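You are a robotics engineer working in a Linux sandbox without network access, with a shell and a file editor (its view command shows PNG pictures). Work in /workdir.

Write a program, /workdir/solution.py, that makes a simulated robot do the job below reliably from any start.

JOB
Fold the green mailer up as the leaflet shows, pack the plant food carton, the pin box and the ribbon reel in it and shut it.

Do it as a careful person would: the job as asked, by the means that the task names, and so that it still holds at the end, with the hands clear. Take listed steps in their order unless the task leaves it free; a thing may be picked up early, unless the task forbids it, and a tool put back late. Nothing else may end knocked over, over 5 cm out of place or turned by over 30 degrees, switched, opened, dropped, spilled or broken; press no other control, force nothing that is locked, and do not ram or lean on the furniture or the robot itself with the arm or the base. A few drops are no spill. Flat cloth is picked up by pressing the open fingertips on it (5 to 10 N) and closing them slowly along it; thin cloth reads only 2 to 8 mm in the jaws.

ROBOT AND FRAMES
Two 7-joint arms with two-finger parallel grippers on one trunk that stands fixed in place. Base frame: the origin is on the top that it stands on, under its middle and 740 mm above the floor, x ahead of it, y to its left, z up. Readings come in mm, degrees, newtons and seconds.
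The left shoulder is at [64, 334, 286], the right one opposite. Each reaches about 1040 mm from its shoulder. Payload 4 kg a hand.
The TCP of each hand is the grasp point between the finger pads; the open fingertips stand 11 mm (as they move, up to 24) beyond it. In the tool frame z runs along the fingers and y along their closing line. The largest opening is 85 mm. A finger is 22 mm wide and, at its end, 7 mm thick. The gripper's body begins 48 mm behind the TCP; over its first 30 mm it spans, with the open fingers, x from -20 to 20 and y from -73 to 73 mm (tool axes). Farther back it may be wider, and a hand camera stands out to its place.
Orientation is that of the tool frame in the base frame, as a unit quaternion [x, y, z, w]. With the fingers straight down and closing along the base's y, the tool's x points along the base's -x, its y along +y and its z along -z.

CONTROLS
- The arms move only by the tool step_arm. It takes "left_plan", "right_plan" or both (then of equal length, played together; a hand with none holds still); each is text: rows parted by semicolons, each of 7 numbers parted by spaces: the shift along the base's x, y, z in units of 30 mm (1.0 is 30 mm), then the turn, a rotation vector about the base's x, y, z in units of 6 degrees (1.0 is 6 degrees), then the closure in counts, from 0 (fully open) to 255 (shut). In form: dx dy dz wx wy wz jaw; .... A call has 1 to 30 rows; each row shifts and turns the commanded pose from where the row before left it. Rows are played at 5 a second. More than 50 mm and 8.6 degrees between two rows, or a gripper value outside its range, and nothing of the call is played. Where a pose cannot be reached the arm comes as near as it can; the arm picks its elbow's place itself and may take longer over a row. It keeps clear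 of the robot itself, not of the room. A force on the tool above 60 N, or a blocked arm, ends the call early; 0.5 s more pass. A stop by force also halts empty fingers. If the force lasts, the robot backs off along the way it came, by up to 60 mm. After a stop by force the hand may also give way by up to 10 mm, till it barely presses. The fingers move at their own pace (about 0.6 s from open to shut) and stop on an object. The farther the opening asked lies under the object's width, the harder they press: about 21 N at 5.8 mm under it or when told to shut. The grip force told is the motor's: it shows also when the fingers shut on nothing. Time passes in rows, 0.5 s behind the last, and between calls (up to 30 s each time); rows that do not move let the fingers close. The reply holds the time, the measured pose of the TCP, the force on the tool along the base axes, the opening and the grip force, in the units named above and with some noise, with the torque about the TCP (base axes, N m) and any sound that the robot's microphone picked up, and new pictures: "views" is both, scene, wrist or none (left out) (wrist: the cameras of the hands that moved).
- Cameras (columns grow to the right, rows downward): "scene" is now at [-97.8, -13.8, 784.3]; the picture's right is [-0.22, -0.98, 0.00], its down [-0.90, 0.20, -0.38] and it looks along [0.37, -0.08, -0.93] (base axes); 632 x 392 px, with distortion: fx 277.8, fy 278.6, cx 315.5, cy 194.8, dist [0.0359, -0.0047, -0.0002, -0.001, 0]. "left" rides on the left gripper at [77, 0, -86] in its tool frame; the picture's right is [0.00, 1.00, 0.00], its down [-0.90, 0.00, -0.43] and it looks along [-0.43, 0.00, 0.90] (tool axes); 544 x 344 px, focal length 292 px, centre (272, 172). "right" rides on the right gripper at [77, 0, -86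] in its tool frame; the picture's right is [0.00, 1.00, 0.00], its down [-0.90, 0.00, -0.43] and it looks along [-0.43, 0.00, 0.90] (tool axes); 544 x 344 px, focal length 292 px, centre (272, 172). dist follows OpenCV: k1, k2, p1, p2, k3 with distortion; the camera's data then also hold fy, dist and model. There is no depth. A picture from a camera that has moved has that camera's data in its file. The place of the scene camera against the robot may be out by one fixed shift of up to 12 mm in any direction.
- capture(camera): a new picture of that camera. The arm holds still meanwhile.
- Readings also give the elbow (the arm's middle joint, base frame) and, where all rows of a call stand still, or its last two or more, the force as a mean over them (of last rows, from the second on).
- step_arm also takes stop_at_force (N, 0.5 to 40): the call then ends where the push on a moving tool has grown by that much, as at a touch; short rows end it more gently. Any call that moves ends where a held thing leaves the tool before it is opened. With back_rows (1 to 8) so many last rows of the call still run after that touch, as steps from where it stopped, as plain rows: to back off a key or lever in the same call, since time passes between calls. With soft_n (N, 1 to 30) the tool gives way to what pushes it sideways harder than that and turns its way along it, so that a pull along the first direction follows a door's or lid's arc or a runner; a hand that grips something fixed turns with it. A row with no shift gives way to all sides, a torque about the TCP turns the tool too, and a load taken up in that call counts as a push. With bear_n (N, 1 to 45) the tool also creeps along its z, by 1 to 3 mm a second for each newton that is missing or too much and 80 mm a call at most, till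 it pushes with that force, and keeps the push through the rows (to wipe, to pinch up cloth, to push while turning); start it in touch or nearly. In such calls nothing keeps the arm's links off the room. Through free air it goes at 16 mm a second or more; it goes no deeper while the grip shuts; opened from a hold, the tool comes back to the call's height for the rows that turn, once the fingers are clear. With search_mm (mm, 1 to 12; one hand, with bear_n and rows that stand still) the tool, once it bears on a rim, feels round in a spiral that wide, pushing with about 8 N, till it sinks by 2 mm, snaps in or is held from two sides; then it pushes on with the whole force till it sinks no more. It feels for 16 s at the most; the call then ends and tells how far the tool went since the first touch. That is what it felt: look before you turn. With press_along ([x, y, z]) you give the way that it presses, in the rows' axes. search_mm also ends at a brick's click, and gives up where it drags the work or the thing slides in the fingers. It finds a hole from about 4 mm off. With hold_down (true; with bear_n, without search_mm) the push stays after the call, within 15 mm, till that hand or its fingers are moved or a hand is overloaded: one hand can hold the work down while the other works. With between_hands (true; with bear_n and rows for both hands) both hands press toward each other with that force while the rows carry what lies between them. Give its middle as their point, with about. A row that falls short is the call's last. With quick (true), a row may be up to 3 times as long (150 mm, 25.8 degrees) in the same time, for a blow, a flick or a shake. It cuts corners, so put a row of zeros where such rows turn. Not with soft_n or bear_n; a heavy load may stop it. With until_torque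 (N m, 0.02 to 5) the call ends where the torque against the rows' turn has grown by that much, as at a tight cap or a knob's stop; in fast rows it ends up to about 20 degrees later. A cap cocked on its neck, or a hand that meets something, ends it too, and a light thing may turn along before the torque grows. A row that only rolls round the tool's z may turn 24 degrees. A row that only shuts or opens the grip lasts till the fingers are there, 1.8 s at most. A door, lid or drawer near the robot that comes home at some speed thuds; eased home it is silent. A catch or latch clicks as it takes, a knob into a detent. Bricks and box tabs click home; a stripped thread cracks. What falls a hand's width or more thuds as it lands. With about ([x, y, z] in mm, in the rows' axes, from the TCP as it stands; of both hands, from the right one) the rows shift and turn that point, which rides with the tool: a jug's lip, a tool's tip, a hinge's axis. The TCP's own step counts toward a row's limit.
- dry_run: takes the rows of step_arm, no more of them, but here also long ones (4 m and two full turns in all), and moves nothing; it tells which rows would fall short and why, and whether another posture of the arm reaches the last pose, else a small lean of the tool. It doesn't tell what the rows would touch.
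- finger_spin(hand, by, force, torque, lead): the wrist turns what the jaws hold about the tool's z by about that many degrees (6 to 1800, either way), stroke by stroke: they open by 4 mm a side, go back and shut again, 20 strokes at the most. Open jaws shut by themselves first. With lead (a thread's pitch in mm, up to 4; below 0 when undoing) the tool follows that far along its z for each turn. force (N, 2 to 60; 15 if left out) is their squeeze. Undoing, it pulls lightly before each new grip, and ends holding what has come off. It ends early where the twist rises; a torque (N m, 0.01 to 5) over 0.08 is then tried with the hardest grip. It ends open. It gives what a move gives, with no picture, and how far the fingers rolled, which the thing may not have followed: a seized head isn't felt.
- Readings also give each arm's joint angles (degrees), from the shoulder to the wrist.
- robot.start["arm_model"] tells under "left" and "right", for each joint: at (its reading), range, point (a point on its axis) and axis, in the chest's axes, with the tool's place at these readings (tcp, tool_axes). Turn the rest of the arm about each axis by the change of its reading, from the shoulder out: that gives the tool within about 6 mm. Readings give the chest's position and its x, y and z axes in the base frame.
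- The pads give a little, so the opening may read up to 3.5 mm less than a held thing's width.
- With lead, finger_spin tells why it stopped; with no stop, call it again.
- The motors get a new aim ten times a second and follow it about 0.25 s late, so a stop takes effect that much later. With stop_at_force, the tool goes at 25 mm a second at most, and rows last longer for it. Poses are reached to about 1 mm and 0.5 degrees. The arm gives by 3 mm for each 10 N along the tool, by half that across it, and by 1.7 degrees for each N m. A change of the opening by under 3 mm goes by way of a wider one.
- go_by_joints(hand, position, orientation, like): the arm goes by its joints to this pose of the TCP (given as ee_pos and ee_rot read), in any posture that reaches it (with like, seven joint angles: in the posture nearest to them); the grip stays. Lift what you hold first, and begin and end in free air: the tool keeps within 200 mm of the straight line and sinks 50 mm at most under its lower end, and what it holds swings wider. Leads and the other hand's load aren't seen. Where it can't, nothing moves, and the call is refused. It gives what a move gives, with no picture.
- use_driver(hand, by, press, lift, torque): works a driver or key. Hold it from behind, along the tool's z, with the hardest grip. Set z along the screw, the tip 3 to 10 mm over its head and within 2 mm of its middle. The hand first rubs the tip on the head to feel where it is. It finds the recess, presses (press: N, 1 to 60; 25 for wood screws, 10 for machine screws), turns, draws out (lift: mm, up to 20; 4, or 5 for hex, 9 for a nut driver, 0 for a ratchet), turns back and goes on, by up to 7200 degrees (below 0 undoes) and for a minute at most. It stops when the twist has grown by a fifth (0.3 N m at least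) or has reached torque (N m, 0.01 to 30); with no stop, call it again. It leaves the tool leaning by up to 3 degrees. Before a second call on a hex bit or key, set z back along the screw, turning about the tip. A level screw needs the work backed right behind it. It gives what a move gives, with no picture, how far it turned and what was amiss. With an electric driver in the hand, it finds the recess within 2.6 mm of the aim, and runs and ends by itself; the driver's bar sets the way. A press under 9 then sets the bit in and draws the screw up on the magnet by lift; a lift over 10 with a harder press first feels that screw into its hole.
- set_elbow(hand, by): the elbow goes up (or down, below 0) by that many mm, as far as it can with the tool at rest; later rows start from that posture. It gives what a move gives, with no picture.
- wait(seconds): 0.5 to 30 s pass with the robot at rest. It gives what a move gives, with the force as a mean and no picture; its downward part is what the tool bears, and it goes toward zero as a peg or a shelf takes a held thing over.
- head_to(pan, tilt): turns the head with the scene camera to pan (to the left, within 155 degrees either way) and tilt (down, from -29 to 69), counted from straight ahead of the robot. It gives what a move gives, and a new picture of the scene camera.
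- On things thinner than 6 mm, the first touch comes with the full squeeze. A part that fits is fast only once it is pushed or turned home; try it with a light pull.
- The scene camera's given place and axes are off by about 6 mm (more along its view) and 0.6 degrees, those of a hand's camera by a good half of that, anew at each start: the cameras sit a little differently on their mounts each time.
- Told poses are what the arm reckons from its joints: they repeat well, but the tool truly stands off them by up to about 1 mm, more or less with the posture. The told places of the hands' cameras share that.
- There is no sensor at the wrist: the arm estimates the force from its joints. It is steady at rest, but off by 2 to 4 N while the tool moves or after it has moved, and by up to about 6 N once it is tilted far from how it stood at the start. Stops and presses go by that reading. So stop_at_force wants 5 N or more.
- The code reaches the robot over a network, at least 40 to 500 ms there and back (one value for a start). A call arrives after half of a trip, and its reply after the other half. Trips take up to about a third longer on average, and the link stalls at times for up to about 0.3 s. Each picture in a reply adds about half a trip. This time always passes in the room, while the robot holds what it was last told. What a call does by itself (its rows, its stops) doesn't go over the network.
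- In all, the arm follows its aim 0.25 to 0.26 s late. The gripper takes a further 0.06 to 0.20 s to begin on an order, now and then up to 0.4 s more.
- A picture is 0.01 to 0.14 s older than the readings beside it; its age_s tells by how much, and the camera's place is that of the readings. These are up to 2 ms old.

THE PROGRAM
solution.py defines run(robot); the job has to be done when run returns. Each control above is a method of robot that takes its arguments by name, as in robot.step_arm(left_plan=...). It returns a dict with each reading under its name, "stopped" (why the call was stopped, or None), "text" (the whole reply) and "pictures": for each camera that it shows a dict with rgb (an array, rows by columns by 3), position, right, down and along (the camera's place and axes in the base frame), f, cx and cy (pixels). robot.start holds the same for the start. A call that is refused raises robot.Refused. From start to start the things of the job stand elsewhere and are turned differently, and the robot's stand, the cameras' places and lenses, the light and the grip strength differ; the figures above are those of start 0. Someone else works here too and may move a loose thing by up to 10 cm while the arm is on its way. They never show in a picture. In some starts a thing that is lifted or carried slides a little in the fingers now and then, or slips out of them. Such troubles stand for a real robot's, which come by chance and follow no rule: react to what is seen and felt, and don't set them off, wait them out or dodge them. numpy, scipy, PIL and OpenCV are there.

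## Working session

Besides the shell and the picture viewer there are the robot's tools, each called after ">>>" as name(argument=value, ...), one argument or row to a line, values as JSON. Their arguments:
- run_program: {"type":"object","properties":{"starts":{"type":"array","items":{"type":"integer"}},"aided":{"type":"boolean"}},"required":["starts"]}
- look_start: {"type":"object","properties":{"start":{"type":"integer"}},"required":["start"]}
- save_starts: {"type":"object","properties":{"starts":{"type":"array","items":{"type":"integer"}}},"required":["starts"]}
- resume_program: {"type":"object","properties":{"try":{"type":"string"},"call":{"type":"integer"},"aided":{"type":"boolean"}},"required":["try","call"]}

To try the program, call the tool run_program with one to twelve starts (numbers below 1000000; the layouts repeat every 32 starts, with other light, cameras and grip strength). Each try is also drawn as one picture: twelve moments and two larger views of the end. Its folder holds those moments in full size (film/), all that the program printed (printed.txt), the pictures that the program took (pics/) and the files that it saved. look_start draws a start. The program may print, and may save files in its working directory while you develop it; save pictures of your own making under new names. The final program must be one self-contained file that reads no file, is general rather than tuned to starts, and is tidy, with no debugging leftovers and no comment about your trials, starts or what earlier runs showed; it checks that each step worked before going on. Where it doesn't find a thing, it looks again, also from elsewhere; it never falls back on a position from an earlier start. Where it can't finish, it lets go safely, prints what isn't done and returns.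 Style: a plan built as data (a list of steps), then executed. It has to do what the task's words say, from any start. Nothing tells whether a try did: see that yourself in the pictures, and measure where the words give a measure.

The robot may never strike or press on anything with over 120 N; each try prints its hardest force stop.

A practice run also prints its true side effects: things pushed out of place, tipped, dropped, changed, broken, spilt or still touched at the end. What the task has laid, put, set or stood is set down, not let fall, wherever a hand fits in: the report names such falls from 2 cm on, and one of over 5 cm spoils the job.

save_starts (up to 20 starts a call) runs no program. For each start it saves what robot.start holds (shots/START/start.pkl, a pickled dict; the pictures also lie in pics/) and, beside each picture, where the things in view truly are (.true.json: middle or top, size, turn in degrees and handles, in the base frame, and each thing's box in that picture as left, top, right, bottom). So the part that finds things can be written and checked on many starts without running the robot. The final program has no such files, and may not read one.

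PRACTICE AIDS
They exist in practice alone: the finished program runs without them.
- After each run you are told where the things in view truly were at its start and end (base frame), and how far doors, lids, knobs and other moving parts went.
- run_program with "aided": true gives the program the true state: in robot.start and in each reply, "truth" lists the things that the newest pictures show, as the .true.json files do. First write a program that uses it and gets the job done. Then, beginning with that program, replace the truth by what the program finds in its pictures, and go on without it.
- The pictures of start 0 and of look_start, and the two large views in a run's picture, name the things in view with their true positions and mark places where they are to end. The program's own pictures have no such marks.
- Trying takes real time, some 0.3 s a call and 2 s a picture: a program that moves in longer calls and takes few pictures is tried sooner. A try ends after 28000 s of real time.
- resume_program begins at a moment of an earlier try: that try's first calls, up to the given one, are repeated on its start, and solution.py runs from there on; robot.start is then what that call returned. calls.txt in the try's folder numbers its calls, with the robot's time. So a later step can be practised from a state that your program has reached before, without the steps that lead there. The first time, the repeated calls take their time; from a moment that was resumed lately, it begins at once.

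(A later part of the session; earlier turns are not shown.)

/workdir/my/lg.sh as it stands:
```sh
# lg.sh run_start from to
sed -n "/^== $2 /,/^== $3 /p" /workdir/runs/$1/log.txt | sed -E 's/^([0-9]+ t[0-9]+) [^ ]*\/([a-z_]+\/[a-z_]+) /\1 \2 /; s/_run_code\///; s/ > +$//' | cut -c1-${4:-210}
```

```bash
cd /workdir && sed -n 260,600p my/src/g_job.py; cat my/dev.py my/build.py
```

```text
# ---------------------------------------------------------------- the steps

class Job(Worker):
    """Each step does its work, looks at the outcome and gives whether it is good."""

    TRIES = 4

    def __init__(self, robot):
        super().__init__(robot)
        self.stations = {}      # name: place
        self.route = None
        self.busy = None        # a plan of how far each spot lies from where the work is done
        self.stack = 3.0        # the height of what is packed
        self.attempt = 0

    def accomplish(self, step):
        self.rig.clicks, troubled = 0, False
        for self.attempt in range(self.TRIES):
            try:
                if troubled:
                    self.recover()
                    if self.stations:
                        self.look()
                    troubled = False
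                self.keep_hold(step.hold)
                if step.action(self, *step.arguments):
                    return True
            except Trouble as trouble:
                print(f"{step.title}: {trouble}")
                troubled = True
        return False

    def give_up(self):
        for action in (self.recover, *(partial(self.let_go, side) for side in self.holds), self.stand_clear):
            with suppress(Trouble):
                action()

    # ---- getting ready

    def survey(self):
        first = self.as_views(self.rig.call("head_to", pan=0, tilt=69)["pictures"])
        self.room = Room(first, self.sight_blank(first))
        for views in self.outlooks():
            self.mailer = Mailer(self.sight_blank(views))
            if fit_mailer(self.mailer, views, (30, 22, 14, 10, 7, 5, 4, 3, 3), calibrate=True) > 0.7:
                self.room = Room(views + first, self.mailer.place)
                self.lay_out_work()
                return True
        return False

    @staticmethod
    def sight_blank(views):
        return search_colour(views, GREEN, BLANK.face_point, vec(200, 0), 600, range(0, 360, 5))

    def lay_out_work(self):
        for name, station in STATIONS.items():
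            card = np.vstack([Mailer(folds=folds).surface() for folds in station.shapes])
            self.stations[name] = best_place(self.room, station.nominal, card, station.work)
        self.route = Route(self.room, self.stations["middle"])
        spots = [Mailer(place).surface() for place in self.route.onward_from(self.mailer.place)]
        last = self.stations["middle"]
        for station, place in zip(STATIONS.values(), self.stations.values()):
            spots += [Mailer(between, station.shapes[0]).surface() for between in np.linspace(last, place, 8)]
            spots += [way.at(place).tip for ways in station.work.values() for way in ways if way.tip[2] < 40]
            last = place
        self.busy = cKDTree(np.vstack(spots)[:, :2]).query(GROUND[..., :2], distance_upper_bound=200)[0]

    def clear_bench(self):
        """Put aside the goods that lie in the way, or that could not be reached once the box stands."""
        self.find(GOODS)
        box = Mailer(self.stations["packing"], OPEN_BOX)
        for good in sorted(GOODS, key=lambda good: -on_plan(self.busy, self.lying[good])):
            if (on_plan(self.busy, to_base(self.lying[good], good.rim()[0])).min() < 30
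                    or self.packing_grasp(good, self.lying[good], box).cost > 4):
                self.park(good)
        return True

    def park(self, good):
        grasp = self.transfer(good, self.parking_grasp)
        self.rig.move({grasp.side: reaching_for(grasp.put[-1])[:1]})
        place = find_good(good, self.views(HAND[grasp.side]), grasp.put[-1].tip, 60)
        if place is None:
            raise Trouble(f"the {good.name} is not where it was put")
        self.lying[good] = place

    def parking_grasp(self, good):
        """A grasp that takes a good to the nearest free spot from which it is easy to pack."""
        place, radius = self.lying[good], good.length / 2 + 6
        box = Mailer(self.stations["packing"], OPEN_BOX)
        crowded = (shortfall(self.busy, radius + 35) + shortfall(self.room.clear, radius + 50)
                   + 3 * shortfall(self.room.within, radius + 12)
                   + sum(shortfall(norm(GROUND[..., :2] - other_place[:2]), radius + other.length / 2 + 40)
                         for other, other_place in self.lying.items() if other != good))
        reach = np.min([norm((GROUND - shoulder)[..., :2]) for shoulder in SHOULDER.values()], axis=0)
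        trouble = (crowded + 0.1 * (shortfall(reach, 275) + shortfall(520, reach)) + shortfall(GROUND[..., 0], 60)
                   + norm(GROUND[..., :2] - place[:2]) / 60)[::3, ::3]
        options = []
        for cell in np.argsort(trouble, axis=None)[:12]:
            spot = GROUND[::3, ::3].reshape(-1, 3)[cell]
            grasp = self.best_grasp(good, place, partial(self.way_to_park, good, spot))
            down = grasp.put[-1]
            later = self.packing_grasp(good, vec(*spot[:2], bearing(down.axes[1, 0], down.axes[0, 0])), box)
            options.append(grasp._replace(cost=grasp.cost + later.cost + trouble.flat[cell]))
            if max(grasp.cost, later.cost) < 4:
                break
        return min(options, key=lambda grasp: grasp.cost)

    def way_to_park(self, good, spot, side, lean):
        grips = [gripping(good, lean).at(vec(*spot[:2], heading)) for heading in range(0, 360, 20)]
        costs = self.space(side, but=good).cost(joined(map(reaching_for, grips))).reshape(len(grips), -1).max(axis=1)
        costs -= [0.2 * grip.axes[:, 0] @ unit(spot - SHOULDER[side]) for grip in grips]
        return costs.min(), [grips[costs.argmin()].shifted(z=z) for z in (32, 16, 12, -1)]

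    def slide_blank(self):
        """Drag the flat blank with two fingertips till it lies before the robot, lid toward it."""
        goal = self.stations["middle"]
        self.locate_mailer(self.views("scene"))
        for strokes in range(14):
            if Route.length(Route.centred(self.mailer.place) - Route.centred(goal)) < 10 + strokes / 2:
                return self.study_blank()
            spaces = {side: self.space(side) for side in HAND}
            options = []
            for stop in self.route.stops(self.mailer.place)[::2]:
                amiss, paths = drag_stroke(spaces, self.mailer.place, stop)
                options.append((amiss + 3 * len(options), paths))
                if amiss < 4:
                    break
            self.drag(min(options, key=lambda option: option[0])[1])
            views = self.views("scene")
            self.mailer.place = search_colour(views, GREEN, BLANK.face_point, self.mailer.place, 260,
                                              self.mailer.place[2] + np.arange(-72, 73, 4))
            self.locate_mailer(views)
        return False

    def drag(self, paths):
        rows = 1 + int(max(norm(ways[1].tip - ways[0].tip) for ways in paths.values()) / 4.5)
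        self.travel({side: ways[0].shifted(z=45) for side, ways in paths.items()})
        self.rig.move({side: [ways[0].shifted(z=12), ways[0].shifted(z=-4, rows=3)]
                       + [way.shifted(z=-4, rows=rows) for way in ways[1:]]
                       + [ways[-1].shifted(z=-4), ways[-1].shifted(z=60)] for side, ways in paths.items()})

    def study_blank(self):
        """See the blank with the hands turned two ways, which tells how the cameras sit on them."""
        self.mailer.place[2] %= 360
        views = []
        for roll in (70, 0):
            self.travel({side: watching(side, roll).at(self.mailer.place) for side in HAND})
            views += self.views()
        return fit_mailer(self.mailer, views, calibrate=True) > 0.7

    # ---- folding

    def lift(self, side, flap, push, top=62):
        self.play(side, [feeling_edge(flap)])
        tip = self.rig.measured(side).seen_from(self.mailer.place).tip
        felt = (tip - flap.hinge) @ flap.out - extent(flap.axes, flap.out)
        radius = np.clip(felt, flap.length - 3, flap.length + 3) - push - self.attempt
        self.follow(side, [lifting_edge(flap, radius, top)])

    def bend(self, side, crease, flap, push, strokes):
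        if self.mailer[crease] < 20:
            self.lift(side, flap, push)
            self.follow(side, strokes)
        else:
            self.play(side, [[strokes[0][0].shifted(z=40)]] + strokes)
        return self.measure(crease)

    def fold_front_wall(self, side):
        for s in HAND:
            self.mailer.expect(part(s, "front ear"), -6, 10)
        flap = front_wall_flap(side)
        return self.bend(side, "front wall", flap, 8, bending_over(flap, front_wall_flap(side, 72, 15), 153, 7)) > 76

    def fold_front_ear(self, side):
        self.play(side, sweeping_front_ear(side))
        self.look(["front wall", part(side, "front ear")], itertools.product(range(58, 95, 9), range(-10, 115, 12)))
        return self.mailer[part(side, "front ear")] > 72

    def right_front_wall(self, side):
        self.play(side, righting_front_wall(side, 2.5 * self.attempt))
        return self.measure("front wall", 55) > 84 - self.attempt

    def crease_inner_wall(self, side):
        flap = inner_wall_flap(side)
        self.lift(side, flap, 4, 70)
        top = self.rig.aim[side].seen_from(self.mailer.place)
        self.follow(side, [[top.shifted(6 * side, 0, 10), top.shifted(10 * side, 0, 40)]])
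        return self.measure(part(side, "inner wall")) > 19

    def fold_back_ear(self, side):
        flap = back_ear_flap(side)
        return self.bend(side, part(side, "back ear"), flap, 4, bending_over(flap, back_ear_flap(side, 68, 8), 162, 3)) > 78

    def carry(self, name, side, station):
        """Take the mailer by an ear or a wall and slide it to a work place."""
        goal = self.stations[station]
        self.go_aside(-side)
        self.take_hold(name, side)
        grip = self.rig.aim[side].seen_from(self.mailer.place)
        try:
            self.rig.move({side: [grip.at(place) for place in np.linspace(self.mailer.place, goal, 5)[1:]]}, 0.6)
        finally:
            self.mailer.place = place_under(self.rig.aim[side], grip)
            self.holds[side] = name, self.mailer.place
            self.let_go(side)
        self.look()
        return Route.length(self.mailer.place - goal) < 9 + 2 * self.attempt

    def raise_back_wall(self, side):
        """One hand pushes the wall up and keeps it there till the other has taken its far ear."""
        self.play(side, raising_back_wall(side, max(self.mailer["back wall"], 0)))
        self.rig.press(side, 18)
        self.mailer.expect("lid", 0, 4)
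        views = self.views()
        choose_angles(self.mailer, views, ["back wall"], range(3, 100, 7))
        self.locate_mailer(views)
        if self.mailer["back wall"] < 78:
            raise Trouble("the back wall did not come up")
        del self.holds[-side]
        self.follow(-side, leaving_floor(-side))
        self.take_hold("raised ear", -side)
        pusher = self.rig.aim[side].seen_from(self.mailer.place)
        self.follow(side, [[pusher.shifted(0, -8, 30), pusher.shifted(100 * side, -30, 70)]])
        self.rig.press(-side, HOLDS["raised ear", -side].force)
        return self.measure("back wall", 40) > 80

    def fold_side(self, side):
        """Roll the side wall in over the ears; its two tabs click into the floor."""
        outer, top, inner = (self.mailer[name] for name in SIDE_WALL[side])
        if outer < 12 and inner < 19 and not self.crease_inner_wall(side):
            return False
        if outer < 40:
            self.play(side, raising_side(side) + rolling_side_in(side))
        elif outer < 80:
            self.play(side, rolling_side_in(side))
        else:
            self.play(side, seating_side(side, 69 - self.attempt))
        self.look(SIDE_WALL[side], [(0, 0, 10), (0, 0, 30), (25, 0, 40), (50, 0, 40), (50, 42, 41), (55, 50, 60), (90, 88, 92)])
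        return self.mailer[SIDE_WALL[side][0]] > 80 and self.rig.clicks >= 2

    # ---- packing

    def packing_grasp(self, good, place=None, box=None):
        def way_in(side, lean):
            headings = [heading for heading, fits in ((-90, good.is_round and lean >= 0), (0, lean <= 20), (180, lean <= 20)) if fits]
            paths = [[way.at(box.place) for way in lowering_in(good, lean, heading, self.stack)] for heading in headings]
            costs = [spaces[side].cost(path).max() + 0.3 * (heading >= 0) for heading, path in zip(headings, paths)]
            return (min(costs), paths[np.argmin(costs)]) if paths else (np.inf, None)

        box = box or self.mailer
        spaces = {side: Space(self.room, side) for side in HAND}
        return self.best_grasp(good, self.lying[good] if place is None else place, way_in, box)

    def pack(self, good):
        """Lay a good on the stack in the middle of the box."""
        if good not in self.lying:
            if self.is_packed(good):
                return True
            self.find([good])
        if self.packing_grasp(good).cost > 10:
            self.park(good)
        self.transfer(good, self.packing_grasp)
        return self.is_packed(good)

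    def is_packed(self, good):
        views = self.look()
        inside = np.mgrid[-70:71:5, -42:43:4, 0:1].reshape(3, -1).T + UP * (self.stack + good.HEIGHT)
        share = np.any([view.label_at(to_base(self.mailer.place, inside)) == good.colour for view in views[1:]], axis=0).mean()
        if share * 140 * 84 < 0.3 * good.length * good.width:
            return False
        self.stack += good.HEIGHT
        return True

    # ---- shutting

    def lid_point(self, distance):
        """Where the lid stands (mailer's frame) at this distance from its hinge."""
        rotations, shifts = self.mailer.frames()
        lid = INDEX["lid"]
        return to_local(self.mailer.place, rotations[lid] @ (BLANK.hinges[lid] + vec(0, distance, 0)) + shifts[lid])

    def fold_wing(self, side):
        wing = part(side, "wing")
        self.play(side, sweeping_wing(side, self.lid_point(52)[1], self.mailer[wing] < 30))
        return self.measure(wing) > 88 - 2 * self.attempt

    def fold_tuck(self, side):
        lean = self.mailer["back wall"] + self.mailer["lid"] - 90
        self.play(side, bending_tuck(side, self.lid_point(0)[1], lean))
        self.look(["lid", "tuck"], itertools.product(range(-12, 13, 6), range(0, 80, 10)))
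        return self.mailer["tuck"] > 28

    def shut_lid(self, side):
        if self.mailer["lid"] < 70:
            self.play(side, shutting_lid(side))
        self.play(side, pressing_lid(side))
        self.mailer.expect("tuck", 90)
        return self.measure("lid") + self.mailer["back wall"] > 173

    def stand_clear(self):
        if self.room:
            self.go_aside(*HAND)
        return True


Step = namedtuple("Step", "title hold action arguments", defaults=((),))

PLAN = [
    Step("look the bench over", None, Job.survey),
    Step("make room on the bench", None, Job.clear_bench),
    Step("slide the blank to the middle", None, Job.slide_blank),
    Step("fold the front wall up", ("floor corner", 1), Job.fold_front_wall, [-1]),
    Step("fold the first front ear in", ("floor corner", 1), Job.fold_front_ear, [-1]),
    Step("crease the first inner wall", ("floor corner", 1), Job.crease_inner_wall, [-1]),
    Step("fold the first back ear in", ("floor corner", 1), Job.fold_back_ear, [-1]),
    Step("fold the second front ear in", ("floor corner", -1), Job.fold_front_ear, [1]),
    Step("set the front wall upright", ("floor corner", -1), Job.right_front_wall, [1]),
    Step("crease the second inner wall", ("floor corner", -1), Job.crease_inner_wall, [1]),
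    Step("fold the second back ear in", ("floor corner", -1), Job.fold_back_ear, [1]),
    Step("slide the lid out from under the mast", None, Job.carry, ["back ear", 1, "gap"]),
    Step("fold the back wall up", ("floor", -1), Job.raise_back_wall, [1]),
    Step("roll the first side wall in", ("raised ear", -1), Job.fold_side, [1]),
    Step("slide the box to the middle", None, Job.carry, ["wall", 1, "packing"]),
    Step("roll the second side wall in", ("wall", 1), Job.fold_side, [-1]),
    *(Step(f"pack the {good.name}", None, Job.pack, [good]) for good in GOODS),
    Step("fold the first wing in", ("wall's end", 1), Job.fold_wing, [-1]),
    Step("fold the second wing in", ("wall's end", -1), Job.fold_wing, [1]),
    Step("fold the tuck flap", ("wall's top", -1), Job.fold_tuck, [1]),
    Step("shut the lid", ("wall's top", -1), Job.shut_lid, [1]),
    Step("take the hands away", None, Job.stand_clear),
]


def run(robot):
    job = Job(robot)
    for n, step in enumerate(PLAN):
        if not job.accomplish(step):
            job.give_up()
            print("Not done:", "; ".join(step.title for step in PLAN[n:]))
            return
    print("The mailer is folded, packed and shut.")


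# ================================================================ development wrapper
import base64, pickle, time, traceback, zlib
LOG = open("log.txt", "w")
D = {"n": 0, "T": {}, "P": {}, "job": None, "looks": [], "states": {}}
def log(*a): _print(*a, file=LOG, flush=True)
def f3(v): return "(" + ",".join(str(int(round(x))) for x in v) + ")"
def my_name(n):
    n = n.replace("green mailer ", "").replace("lid wing", "wing").replace("tuck flap", "tuck")
    return n.replace("left", "@").replace("right", "left").replace("@", "right")
def short(n): return "".join(w[0] for w in n.split()).upper()
def true_mailer():
    if "green mailer" not in D["T"]: return None
    t = D["T"]["green mailer"]
    return Mailer((*t["centre"][:2], t["yaw"]), {my_name(n): x["now"] for n, x in D["T"].items() if "now" in x})
def changes(reply):
    o = ""
    for t in reply.get("truth") or []:
        n = t["name"]; D["T"][n] = t
        if "now" in t: k, v = short(my_name(n)), vec(t["now"])
        elif "centre" in t: k, v = "@" + n.split()[-1][:3], vec(*t["centre"], t.get("yaw", 0), t.get("tilt", 0))
        else: continue
        if np.abs(v - D["P"].get(k, 0)).max() > 1.9: o += f" {k}={f3(v)[1:-1]}"; D["P"][k] = v
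    return o
_call = Rig.call
def call(self, control, **kw):
    reply = _call(self, control, **kw); D["n"] += 1; job = D["job"]; o = changes(reply)
    if control != "capture":
        tag = "/".join(f.name for f in traceback.extract_stack()[:-2] if f.name not in ("play", "follow", "move", "<module>", "accomplish", "run", "main", "wrapped"))[-34:]
        s = f"{D['n']} t{reply['clock']:.0f} {tag}"
        for side, h in HAND.items():
            F = self.reading(side, "wrist_force") @ about_z(job.mailer.place[2]); m = self.measured(side).seen_from(job.mailer.place)
            if h + "_plan" in kw: s += f" | {h[0]} {f3(m.tip)} F{f3(F)} w{m.width:.0f}"
            elif norm(F) > 7: s += f" | ({h[0]} F{f3(F)})"
        ex = {k: v for k, v in reply.items() if k not in self.robot.start and v and k not in ("truth", "pictures") and not any(w in k for w in ("allow a turn", "mean force", "so far", "stopped"))}
        log(s, ">", o, (reply["stopped"] or "")[:200], str(ex)[:300] if ex else "")
    elif o: log(D["n"], "see", o)
    return reply
Rig.call = call
_fit = fit_mailer
def fit_mailer(mailer, views, *a, **k):
    before = (mailer.place.copy(), mailer.angles.copy(), mailer.doubt.copy()); share = _fit(mailer, views, *a, **k); t = true_mailer()
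    D["looks"].append(dict(n=D["n"], before=before, true=t and (t.place, t.angles), views=[(v.camera, v.n, v.mount.copy(), v.arms) for v in views]))
    e = np.round([*(mailer.place - t.place)[:2], wrap(mailer.place[2] - t.place[2])], 1).tolist() if t else ""
    log(f"  FIT {share:.2f} {f3(mailer.place)} err{e}", " ".join(f"{short(n)}={mailer[n]:.0f}" + (f"/{t[n]:.0f}" if t else "") for n in PANELS if (abs(mailer[n] - t[n]) > 2.5 if t else abs(mailer[n] - D["P"].get(n, 0)) > 2.5)))
    D["P"].update({n: mailer[n] for n in PANELS if abs(mailer[n] - D["P"].get(n, 0)) > 2.5})
    if TRUTH and t and not k.get("calibrate"):
        mailer.place, mailer.angles = t.place, t.angles; return 1.0
    return share
_as_views = Worker.as_views
def as_views(self, pictures):
    views = _as_views(self, pictures)
    for i, v in enumerate(views): v.n = D["n"] - len(views) + 1 + i
    return views
Worker.as_views = as_views
_find = find_good
def find_good(good, views, *a):
    p = _find(good, views, *a); t = D["T"].get(good.name)
    log("  GOOD", good.name, None if p is None else f3(p), t and f3([*t["centre"][:2], t["yaw"]]))
    return p
find_good = find_good
def state(job):
    return dict(n=D["n"], aim={s: tuple(w) for s, w in job.rig.aim.items()}, mounts=job.mounts, mailer=job.mailer.__dict__,
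                lying={g.name: p for g, p in job.lying.items()}, holds=job.holds, stack=job.stack, T=D["T"])
def run(robot):
    job = D["job"] = Job(robot); first = 0; changes(robot.start)
    if RES:
        first, s, c = pickle.loads(zlib.decompress(base64.b85decode(RES)))
        D["n"], D["T"] = s["n"], s["T"]; job.rig.aim = {k: Way(*w) for k, w in s["aim"].items()}; job.mailer.__dict__ = s["mailer"]
        job.mounts, job.holds, job.stack = s["mounts"], s["holds"], s["stack"]; job.lying = {g: s["lying"][g.name] for g in GOODS if g.name in s["lying"]}
        job.room = Room.__new__(Room); job.room.__dict__, job.stations, job.busy = c; job.route = Route(job.room, job.stations["middle"])
    try:
        for n, step in list(enumerate(PLAN))[first:LAST]:
            D["states"][n] = pickle.dumps(state(job)); log(f"== {n} {step.title} (call {D['n']}, cpu {time.process_time():.0f})")
            if not job.accomplish(step):
                log("FAILED", n, step.title); job.give_up(); print("Not done:", step.title); return
        D["states"][n + 1] = pickle.dumps(state(job)); log("END", n + 1, D["n"], {k: np.round(v, 1).tolist() for k, v in job.mounts.items()})
    except Exception:
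        log("CRASH", traceback.format_exc()); raise
    finally:
        pickle.dump(dict(states=D["states"], looks=D["looks"], common=job.room and (job.room.__dict__, job.stations, job.busy)), open("state.pkl", "wb"))
_print = print
def print(*a): log("PRINT", *a); _print(*a)
"""build.py final | dev [LAST [run step]]"""
import sys,glob,pickle,zlib,base64
src=''.join(open(f).read() for f in sorted(glob.glob('/workdir/my/src/*.py')))
if sys.argv[1] in('dev','truth'):
    last=int(sys.argv[2]) if len(sys.argv)>2 else 99; res=None
    if len(sys.argv)>3:
        d=pickle.load(open(f'/workdir/runs/{sys.argv[3]}/state.pkl','rb')); k=int(sys.argv[4]); s=pickle.loads(d['states'][k])
        res=base64.b85encode(zlib.compress(pickle.dumps((k,s,d['common'])))).decode(); print('resume at call',s['n'])
    src+=f'\nTRUTH={sys.argv[1]=="truth"}\nLAST={last}\nRES={res!r}\n'+open('/workdir/my/dev.py').read()
open('/workdir/solution.py','w').write(src); print(len(src.splitlines()),'lines')
```

```bash
cd /workdir && sh my/lg.sh 043_start19 12 14 190 | head -70; echo ------; sh my/lg.sh 043_start27 12 14 190 | head -50
```

```text
== 12 fold the back wall up (call 133, cpu 9)
134 t216 take_hold/travel | r (-24,1,112) F(-2,1,-1) w50
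135 t218 keep_hold/take_hold | r (-23,1,17) F(0,1,-1) w50
136 t220 keep_hold/take_hold | r (-22,0,4) F(0,4,21) w42
137 t221 keep_hold/press | r (-23,0,3) F(-1,5,28) w52
138 t222 keep_hold/press | r (-23,0,3) F(-1,6,35) w53
139 t224 raise_back_wall/travel | l (91,142,93) F(0,0,1) w0 | (r F(-1,6,35))
140 t226 raise_back_wall | l (91,132,19) F(1,6,2) w0 | (r F(-1,6,35))
141 t230 raise_back_wall | l (90,45,70) F(1,1,10) w0 | (r F(-2,6,35)) >  @mai=310,-138,2,89,0 LW=-3 LBE=95 BW=88  
142 t231 raise_back_wall/press | l (90,43,69) F(1,-1,14) w0 | (r F(-2,6,35)) >  L=-3  
143 t232 raise_back_wall/press | l (90,42,68) F(2,-2,17) w0 | (r F(-2,6,35)) >  BW=90  
  FIT 0.94 (308,-140,89) err[-1.6, -2.1, 0.4] BW=88/90 L=-0/-4 LBE=90/95 RIW=37/29
147 t235 raise_back_wall | (l F(2,-3,17)) | r (-90,2,89) F(2,2,-1) w30 >  L=-5  
148 t239 raise_back_wall/take_hold | (l F(2,-3,17)) | r (-90,27,8) F(0,-2,1) w30
149 t242 raise_back_wall/take_hold | (l F(2,-4,17)) | r (-90,26,5) F(-2,-2,5) w3
150 t243 raise_back_wall | l (190,18,130) F(0,-1,0) w0 >  RBE=89 L=-1 LBE=91  
151 t244 raise_back_wall/press | r (-90,26,5) F(-2,-1,17) w3
152 t245 raise_back_wall/press | r (-90,26,5) F(-2,-2,31) w3
153 t246 look/travel | l (135,-45,216) F(0,0,-1) w85 | (r F(-2,-2,31))
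  FIT 0.96 (308,-138,90) err[-1.0, -0.4, -0.0] 
== 13 roll the first side wall in (call 156, cpu 10)
157 t249 fold_side/travel | l (246,8,104) F(-2,0,0) w0 | (r F(-2,-2,30))
158 t253 fold_side | l (95,8,82) F(2,-1,2) w76 | (r F(-2,-2,30)) >  LWT=12 LIW=62 LOW=85  
159 t254 fold_side | l (69,7,72) F(1,-3,3) w60 | (r F(-2,1,31)) >  LIW=75 LOW=90  
160 t256 fold_side | l (65,8,88) F(0,1,2) w47 | (r F(-2,1,32))
161 t257 fold_side | l (64,7,83) F(6,1,14) w48 | (r F(-2,1,31)) >  LIW=79  
162 t260 fold_side | l (59,8,78) F(6,3,20) w48 | (r F(-2,2,32)) >  LIW=46 LWT=59  
163 t262 fold_side | l (151,8,114) F(0,0,1) w61 | (r F(-2,2,32)) >  LWT=54  
164 t264 fold_side | l (69,9,69) F(2,-1,2) w58 | (r F(-2,2,31)) >  LIW=50  
165 t265 fold_side | l (69,8,47) F(0,0,2) w58 | (r F(-2,1,30)) >  LIW=68 LWT=49 LBE=92  
166 t268 fold_side | l (90,8,21) F(-1,-1,2) w12 | (r F(-2,1,31)) >  LIW=121 LWT=57 LBE=90  
167 t271 fold_side | l (91,7,14) F(6,4,28) w9 | (r F(-2,1,30)) >  LWT=60  
168 t273 fold_side | l (91,-22,100) F(1,-1,0) w30 | (r F(-2,1,31)) >  LWT=54 LIW=109  
169 t275 look/travel | l (136,-46,215) F(2,-1,1) w85 | (r F(-2,1,30))
  FIT 0.90 (308,-139,90) err[-0.7, -1.0, 0.1] LWT=91/52 LIW=95/109 RIW=33/29
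173 t277 fold_side/travel | l (88,-25,103) F(1,-1,0) w0 | (r F(-2,0,30)) >  LWT=50 LIW=103  
174 t279 fold_side | l (87,-25,77) F(3,3,19) w0 | (r F(-2,0,30)) >  LWT=60 LIW=82  
175 t280 fold_side | l (89,-25,103) F(2,-2,0) w0 | (r F(-2,0,29)) >  LIW=70 LWT=32 LOW=52  
176 t282 look/travel | l (136,-44,215) F(1,0,1) w85 | (r F(-2,0,30))
  FIT 0.94 (308,-138,90) err[-0.7, -0.4, -0.1] LWT=43/32 LIW=59/70
180 t284 fold_side/travel | l (152,8,113) F(0,0,0) w58 | (r F(-2,1,30))
181 t286 fold_side | l (70,8,69) F(5,1,3) w59 | (r F(-2,0,29)) >  LWT=26 LOW=89  
182 t287 fold_side | l (70,8,46) F(0,0,0) w57 | (r F(-2,0,31)) >  LIW=85 LWT=33  
183 t290 fold_side | l (90,8,21) F(0,0,0) w12 >  LIW=122 LWT=54 stopped in row 7 (left hand): the held thing left the tool; the commanded pose is now the measured one 
184 t291 fold_side/after_stop | l (90,8,21) F(-2,1,0) w12 | r (-90,26,5) F(-1,0,29) w3
185 t294 fold_side | l (91,6,13) F(8,1,26) w9 | (r F(-1,1,29)) >  LIW=113 LWT=67  
186 t296 fold_side | l (90,-22,101) F(2,-1,0) w30 | (r F(-1,0,29)) >  LWT=49 LIW=96  
187 t298 look/travel | l (135,-45,216) F(1,0,0) w85 | (r F(-1,0,30))
189 see  LIW=94
  FIT 0.91 (308,-139,90) err[-0.8, -1.6, 0.3] LWT=91/49 RIW=33/29
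191 t299 fold_side/travel | l (87,-25,101) F(1,-1,1) w0 | (r F(-1,0,30))
192 t302 fold_side | l (86,-25,76) F(2,2,19) w0 | (r F(-1,1,30)) >  LWT=66 LIW=80  
193 t302 fold_side | l (87,-25,101) F(2,0,0) w0 | (r F(-1,0,28)) >  LIW=72 LWT=36 LOW=52  
194 t304 look/travel | l (135,-45,215) F(1,0,-2) w85 | (r F(-2,0,28))
  FIT 0.95 (309,-138,90) err[-0.4, -1.0, 0.3] LWT=44/36 LIW=60/72 RIW=32/29
FAILED 13 roll the first side wall in
198 t306 give_up/recover | l (135,-45,217) F(1,0,0) w85 | (r F(-2,0,29))
199 t308 give_up/let_go | r (-91,2,90) F(0,0,-3) w30 >  BW=44  
200 t313 go_aside/travel | l (587,-101,370) F(0,0,0) w85 | r (-313,-101,370) F(-2,1,0) w85
PRINT Not done: roll the first side wall in
------
== 12 fold the back wall up (call 145, cpu 10)
146 t236 take_hold/travel | r (-24,1,112) F(-2,-1,1) w50
147 t238 keep_hold/take_hold | r (-24,0,17) F(0,-1,1) w50
148 t239 keep_hold/take_hold | r (-23,0,4) F(-2,3,21) w52
149 t240 keep_hold/press | r (-23,0,4) F(-2,4,34) w53
150 t242 raise_back_wall/travel | l (91,142,94) F(-1,2,0) w0 | (r F(-2,4,34))
151 t244 raise_back_wall | l (92,131,19) F(1,6,2) w0 | (r F(-2,4,34))
152 t248 raise_back_wall | l (90,44,70) F(-1,2,12) w0 | (r F(-2,2,33)) >  @mai=312,-137,2,89,0 LBE=93 BW=87  
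153 t249 raise_back_wall/press | l (90,43,69) F(0,2,15) w0 | (r F(-2,2,33))
  FIT 0.95 (310,-138,89) err[-2.1, -0.8, -0.3] LBE=90/93 RIW=32/28
157 t252 raise_back_wall | (l F(1,1,15)) | r (-91,1,89) F(-1,0,1) w30 >  L=-2  
158 t256 raise_back_wall/take_hold | (l F(1,1,15)) | r (-90,26,9) F(-1,0,1) w30
159 t264 raise_back_wall/take_hold | (l F(-1,1,14)) | r (-90,26,5) F(0,0,7) w3
160 t265 raise_back_wall | l (189,19,133) F(-3,1,2) w0 >  LBE=86  
161 t266 raise_back_wall/press | r (-90,26,5) F(1,2,22) w3 >  BW=89  
162 t267 raise_back_wall/press | r (-90,26,5) F(1,3,31) w3
163 t269 look/travel | l (135,-45,214) F(-1,2,1) w85 | (r F(1,3,31))
  FIT 0.90 (310,-138,89) err[-1.0, -0.6, -0.4] RFE=95/91
== 13 roll the first side wall in (call 166, cpu 11)
167 t271 fold_side/travel | l (246,8,104) F(-1,1,0) w0 | (r F(1,3,31))
168 t275 fold_side | l (96,8,83) F(-1,1,4) w77 | (r F(1,3,31)) >  LWT=10 LIW=58 LOW=88 LBE=89  
169 t276 fold_side | l (69,9,71) F(0,2,2) w60 | (r F(2,3,30)) >  LWT=13 LIW=75 LOW=90  
170 t278 fold_side | l (65,8,88) F(-1,-1,1) w47 | (r F(1,3,30))
171 t279 fold_side | l (62,8,83) F(1,2,13) w48 | (r F(1,3,30))
172 t282 fold_side | l (57,8,70) F(-3,0,6) w48 | (r F(1,2,30)) >  LWT=86 LIW=50 LOW=88 LFE=89  
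173 t284 fold_side | l (151,8,114) F(-1,2,1) w58 | (r F(1,2,30)) >  LIW=41 LWT=46 LOW=49  
174 t286 fold_side | l (69,8,69) F(0,2,3) w58 | (r F(1,2,30)) >  LOW=90  
175 t287 fold_side | l (70,8,46) F(-1,1,2) w55 | (r F(1,2,29)) >  LIW=54 LWT=65  
176 t289 fold_side | l (87,8,25) F(-7,1,6) w16 | (r F(1,2,30)) >  LIW=98 LWT=74  
177 t292 fold_side | l (90,6,14) F(4,3,28) w9 | (r F(1,2,30)) >  LIW=110 LWT=70  
178 t294 fold_side | l (90,-23,101) F(-1,0,-1) w30 | (r F(1,2,30)) >  LWT=75 LIW=104  
179 t295 look/travel | l (135,-45,215) F(0,1,1) w85 | (r F(1,2,29))
  FIT 0.89 (310,-138,89) err[-1.7, -1.3, -0.2] LBE=86/90 LWT=91/75 LIW=95/104 RFE=96/91
183 t298 fold_side/travel | l (88,-25,103) F(-2,1,2) w0 | (r F(1,1,30))
184 t300 fold_side | l (87,-25,76) F(0,3,16) w0 | (r F(1,1,30)) >  LWT=81 LIW=98  {'heard': 'click, click'}
185 t301 fold_side | l (88,-26,103) F(-2,1,0) w0 | (r F(1,2,30))
186 t302 look/travel | l (136,-45,215) F(-1,1,1) w85 | (r F(1,2,30))
  FIT 0.88 (310,-138,89) err[-1.7, -1.1, -0.2] LWT=89/81 LIW=93/98 RFE=96/91
== 14 slide the box to the middle (call 189, cpu 12)
```

```bash
cd /workdir && sh my/lg.sh 043_start4 2 3 260 | tail -30; cat my/sim.py
```

```text
37 t88 slide_blank/drag | l (24,58,67) F(0,-2,-1) w0 | r (13,227,67) F(-2,-2,-2) w0 >  @mai=105,64,2,-52,0  
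  FIT 0.97 (105,67,-52) err[-0.1, 2.9, 0.1] 
39 t93 go_aside/travel | l (-115,478,370) F(0,-2,1) w85
40 t95 travel/travel | r (30,-27,51) F(-2,2,-2) w0
41 t99 travel/travel | l (-10,134,53) F(1,0,2) w0
42 t106 slide_blank/drag | l (-45,52,6) F(0,6,12) w0 | r (109,3,7) F(-5,-6,8) w0 >  @mai=114,13,2,-25,0  
43 t108 slide_blank/drag | l (-46,37,68) F(-1,-1,0) w0 | r (117,12,67) F(-1,0,-1) w0 >  @mai=116,7,2,-21,0  
  FIT 0.96 (117,10,-21) err[0.5, 3.0, -0.1] 
45 t114 go_aside/travel | l (116,517,371) F(1,0,1) w85
46 t116 travel/travel | r (-31,-27,51) F(1,0,0) w0
47 t120 travel/travel | l (30,133,53) F(-1,0,1) w0
48 t126 slide_blank/drag | l (-40,94,7) F(2,3,8) w0 | r (59,-39,6) F(-8,-2,12) w0 >  @mai=136,-21,2,-2,0  
49 t131 slide_blank/drag | l (-65,38,68) F(-1,-1,0) w0 | r (100,-12,66) F(0,1,-1) w0 >  @mai=148,-35,2,13,0  
  FIT 0.95 (147,-32,12) err[-0.5, 2.9, -0.6] 
51 t133 drag/travel | l (-11,134,53) F(-2,0,0) w0 | r (30,-26,51) F(1,2,-2) w0
52 t140 slide_blank/drag | l (-61,55,6) F(1,6,10) w0 | r (105,26,6) F(-1,-4,10) w0 >  @mai=182,-42,2,38,0  
53 t145 slide_blank/drag | l (-57,22,68) F(-1,0,0) w0 | r (108,52,67) F(-2,2,-1) w0 >  @mai=195,-42,2,49,0  
  FIT 0.95 (194,-39,49) err[-1.1, 2.5, -0.0] 
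55 t148 go_aside/travel | l (-19,79,88) F(-6,4,0) w6 >   {'left hand out of reach, approached as far as the arm can': 'row 2 (row 2: the arm would meet the other arm; short by 36.0 mm and 1.0 degrees)'}
PRINT slide the blank to the middle: a pose was out of reach
56 t150 recover | l (-19,78,92) F(-4,5,1) w16 >   {'left hand out of reach, approached as far as the arm can': 'row 4 (row 4: the arm would meet the other arm; short by 13.0 mm and 0.0 degrees)'}
PRINT slide the blank to the middle: a pose was out of reach
57 t152 recover | l (-18,77,93) F(-2,4,-1) w26 >   {'left hand out of reach, approached as far as the arm can': 'row 4 (row 4: the arm would meet the other arm; short by 12.0 mm and 0.0 degrees)'}
PRINT slide the blank to the middle: a pose was out of reach
58 t154 recover | l (-19,77,95) F(-3,3,1) w36 >   {'left hand out of reach, approached as far as the arm can': 'row 4 (row 4: the arm would meet the other arm; short by 11.0 mm and 0.0 degrees)'}
PRINT slide the blank to the middle: a pose was out of reach
FAILED 2 slide the blank to the middle
59 t156 give_up/recover | l (-18,77,96) F(-3,3,1) w46 >   {'left hand out of reach, approached as far as the arm can': 'row 4 (row 4: the arm would meet the other arm; short by 15.0 mm and 0.0 degrees)'}
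60 t157 go_aside/travel | l (-18,77,96) F(-3,3,1) w46 >   {'left hand out of reach, approached as far as the arm can': 'row 1 (row 1: the arm would meet the other arm; short by 41.0 mm and 1.0 degrees)'}
PRINT Not done: slide the blank to the middle
"""offline stand-in with drawn pictures: sim.py [-v] starts..."""
import sys,glob,json,os,pickle,time
os.makedirs('/tmp/sim',exist_ok=True); os.chdir('/tmp/sim')
exec(''.join(open(f).read() for f in sorted(glob.glob('/workdir/my/src/*.py')))+'\nTRUTH=True\nLAST=99\nRES=None\n'+open('/workdir/my/dev.py').read())
COL={YELLOW:(215,175,40),PURPLE:(130,60,160),PINK:(235,120,160)}
CAM=np.array([[0,1,0],[-0.9026,0,-0.4305],[-0.4305,0,0.9026]])
def RESULT(step):
    f=step.action.__name__; s=step.arguments[0] if step.arguments else 0
    if s not in (1,-1): return {}
    return {'fold_front_wall':{'front wall':85},'fold_front_ear':{part(s,'front ear'):92},'crease_inner_wall':{part(s,'inner wall'):27},'fold_back_ear':{part(s,'back ear'):90},
      'raise_back_wall':{'back wall':86},'fold_side':dict.fromkeys(SIDE_WALL[s],90),'fold_wing':{part(s,'wing'):96},'fold_tuck':{'tuck':41},'shut_lid':{'lid':94,'tuck':85}}.get(f,{})
class Fake:
    class Refused(Exception): pass
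    def __init__(s,st):
        s.start=pickle.load(open(f'/workdir/shots/{st}/start.pkl','rb')); s.s=dict(s.start); T={}
        for c in ['scene','left','right']:
            for t in json.load(open(f'/workdir/shots/{st}/pics/000_{c}.true.json'))['things']:
                if 'yaw' in t and 'centre' in t: T[t['name']]=vec(*t['centre'][:2],t['yaw'])
        if st==11: T['ribbon reel']=vec(149,-580,0)
        if st==17: T['plant food carton']=vec(250,480,20)
        s.m=Mailer(T['green mailer']); s.g={g:[T[g.name],0.] for g in GOODS}; rig=Rig(s); s.w=dict(rig.aim); s.held={}; s.worst={}; s.pinch=None
        V=[View(c,s.start['pictures'][c],np.zeros(6),np.vstack([rig.body(1),rig.body(-1)])) for c in('scene','left','right')]; s.room=Room(V,s.m.place)
        s.scene=pickle.load(open('/workdir/runs/041_start29/survey.pkl','rb'))['pictures']['scene']; s.roll={k:-k*rig.reading(k,'joint angles')[6] for k in HAND}; s.clicks=0
    def truth(s):
        return [dict(name='green mailer',centre=[*s.m.place[:2],2],yaw=wrap(s.m.place[2]))]+[dict(name=g.name,centre=[*p[:2],z+8],yaw=p[2]) for g,(p,z) in s.g.items()]+[dict(name=my_name(n),now=s.m[n]) for n in PANELS]
    def capture(s,camera):
        if camera=='scene': p=dict(s.scene)
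        else:
            w=s.w[1 if camera=='left' else -1]; r,d,a=CAM@w.axes.T; p=dict(s.start['pictures'][camera],position=w.tcp+w.axes@vec(77,0,-86),right=r,down=d,along=a)
        v=View(camera,p,np.zeros(6),None); im=np.full((p['rgb'].shape[0]*3,p['rgb'].shape[1]*3,3),70,np.uint8)
        def hull(P,c):
            q=v.project(P); q=q[q[:,0]>-999]
            if len(q)>2: cv2.fillConvexPoly(im,cv2.convexHull(np.rint(q*3+1).astype(np.int32)),c)
        hull(GROUND[s.room.within>0],(200,178,138)); L,n=ndimage.label(s.room.clear<0)
        for k in range(n): hull(GROUND[L==k+1],(225,225,220))
        R,S=s.m.frames()
        for i,pn in enumerate(PANELS.values()):
            o=np.array(pn.outline,float); o=np.linspace(o,np.roll(o,1,0),6).reshape(-1,2); hull(np.vstack([np.c_[o,np.full(len(o),z)] for z in(0,3)])@R[i].T+S[i],(75,140,85))
        for g,(pl,z) in sorted(s.g.items(),key=lambda x:x[1][1]):
            P=to_base(pl,g.rim()[0] if g.is_round else np.array([(a*g.length/2,b*g.width/2,c) for a in(1,-1) for b in(1,-1) for c in(0,16)]))+UP*z; c=P.mean(0)+UP*8
            if range_to_card((R,S),v.eye,c[None])[0]>norm(c-v.eye)-2: hull(P,COL[g.colour])
        return dict(stopped=None,truth=s.truth(),pictures={camera:dict(p,rgb=cv2.resize(im,None,fx=1/3,fy=1/3,interpolation=cv2.INTER_AREA))})
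    def head_to(s,pan,tilt): return {**s.s,**s.capture('scene')}
    def step_arm(s,left_plan=None,right_plan=None,stop_at_force=None):
        job=D['job']; P={k:np.array([r.split() for r in t.split(';')],float) for k,t in((1,left_plan),(-1,right_plan)) if t}; stack=[f.name for f in traceback.extract_stack()]
        W={k:[] for k in HAND}; width={k:s.s[HAND[k]+'_grip_width'] for k in HAND}
        for i in range(len(next(iter(P.values())))):
            old=dict(s.w)
            for k,rows in P.items():
                r=rows[i]; assert norm(r[:3])*30<50 and norm(r[3:6])*6<8.6; A=turn(r[3:6]*6)@s.w[k].axes; tcp=s.w[k].tcp+r[:3]*30; w=(255-r[6])/3
                for g,(pl,z) in s.g.items():
                    if w==0 and width[k]>g.width and norm(tcp-vec(*pl[:2],z+22))<18: s.held[k]=(g,Way(tcp+A[:,2]*finger_overhang(g.width)-UP*z,A).seen_from(pl))
                if k in s.held and w>0: del s.held[k]
                if k in s.held: w=s.held[k][0].width
                s.w[k]=Way(tcp+A[:,2]*finger_overhang(w),A,w,1,k in s.held); width[k]=w
                if k in s.held: g,loc=s.held[k]; s.g[g]=[place_under(s.w[k],loc),s.w[k].tip[2]-loc.tip[2]]
                if 'carry' in stack and not {'take_hold','let_go','travel'}&set(stack): s.m.place=place_under(s.w[k],old[k].seen_from(s.m.place))
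            if 'drag' in stack and all(w.tip[2]<5 for w in[*old.values(),*s.w.values()]):
                a,b=[(w[1].tip+w[-1].tip)/2 for w in(old,s.w)]; d=0.55*wrap(np.diff([bearing(*(w[1].tip-w[-1].tip)[1::-1]) for w in(old,s.w)])[0])
                s.m.place=vec(*(a+0.8*(b-a)+about_z(d)@(vec(*s.m.place[:2],0)-a))[:2],s.m.place[2]+d)
            for k in HAND: W[k].append(s.w[k])
            s.s['clock']+=max(0.2,max(norm(r[i,:3])*30/25 for r in P.values())) if stop_at_force else 0.2
        s.s['clock']+=0.9
        for k,h in HAND.items():
            w=s.w[k]
            for x in W[k]: s.roll[k]+=wrap(to_polar(k,x)[5]-s.roll[k])
            s.s.update({h+'_ee_pos':w.tcp,h+'_ee_rot':Rotation.from_matrix(w.axes).as_quat(),h+'_grip_width':max(w.width,6*('take_hold' in stack)),h+'_elbow':Arm(k,[w]).elbow[0],h+'_joint angles':[0]*6+[-k*s.roll[k]]})
        c={'gap':-gap(Arm(1,W[1]).balls(),Arm(-1,W[-1]).balls()).min()}
        for k in P:
            st=Arm(k,W[k]).strain(); c['strain']=max(c.get('strain',0),st.max()); c['room']=max(c.get('room',0),(Space(s.room,k).cost(W[k])-st).max()-8)
            if 'travel' in stack: card=s.m.surface(); c['card']=max(c.get('card',0),-gap(Arm(k,W[k]).balls(),np.c_[card,np.zeros(len(card))]).min())
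        for n,x in c.items():
            if x>2: key=f'{s.n}{n}'+'T'*('travel' in stack); s.worst[key]=max(s.worst.get(key,0),round(x)); log('   !',key,round(x))
        heard=None
        if 'follow' in stack and s.todo is not None:
            for n,a in s.todo.items(): s.m.expect(n,a)
            s.todo=None; heard='click, click'
        return dict(s.s,stopped=None,truth=s.truth(),heard=heard)
Rig.press=lambda *a:None
_acc=Job.accomplish
def wrapped(job,step):
    f=job.rig.robot; f.n=PLAN.index(step); f.todo=RESULT(step); return _acc(job,step)
Job.accomplish=wrapped
if __name__=='__main__':
    for st in map(int,sys.argv[1:]):
        LOG=open(f'log{st}.txt','w'); D.update(n=0,T={},P={},looks=[],states={}); f=Fake(st); t0=time.time()
        try: run(f)
        except Exception: traceback.print_exc()
        _print(st,'step',f.n,'calls',D['n'],'t',round(f.s['clock']),'cpu',round(time.time()-t0),'parks',open(f'log{st}.txt').read().count('clear_bench/park |'),f.worst,flush=True)
```

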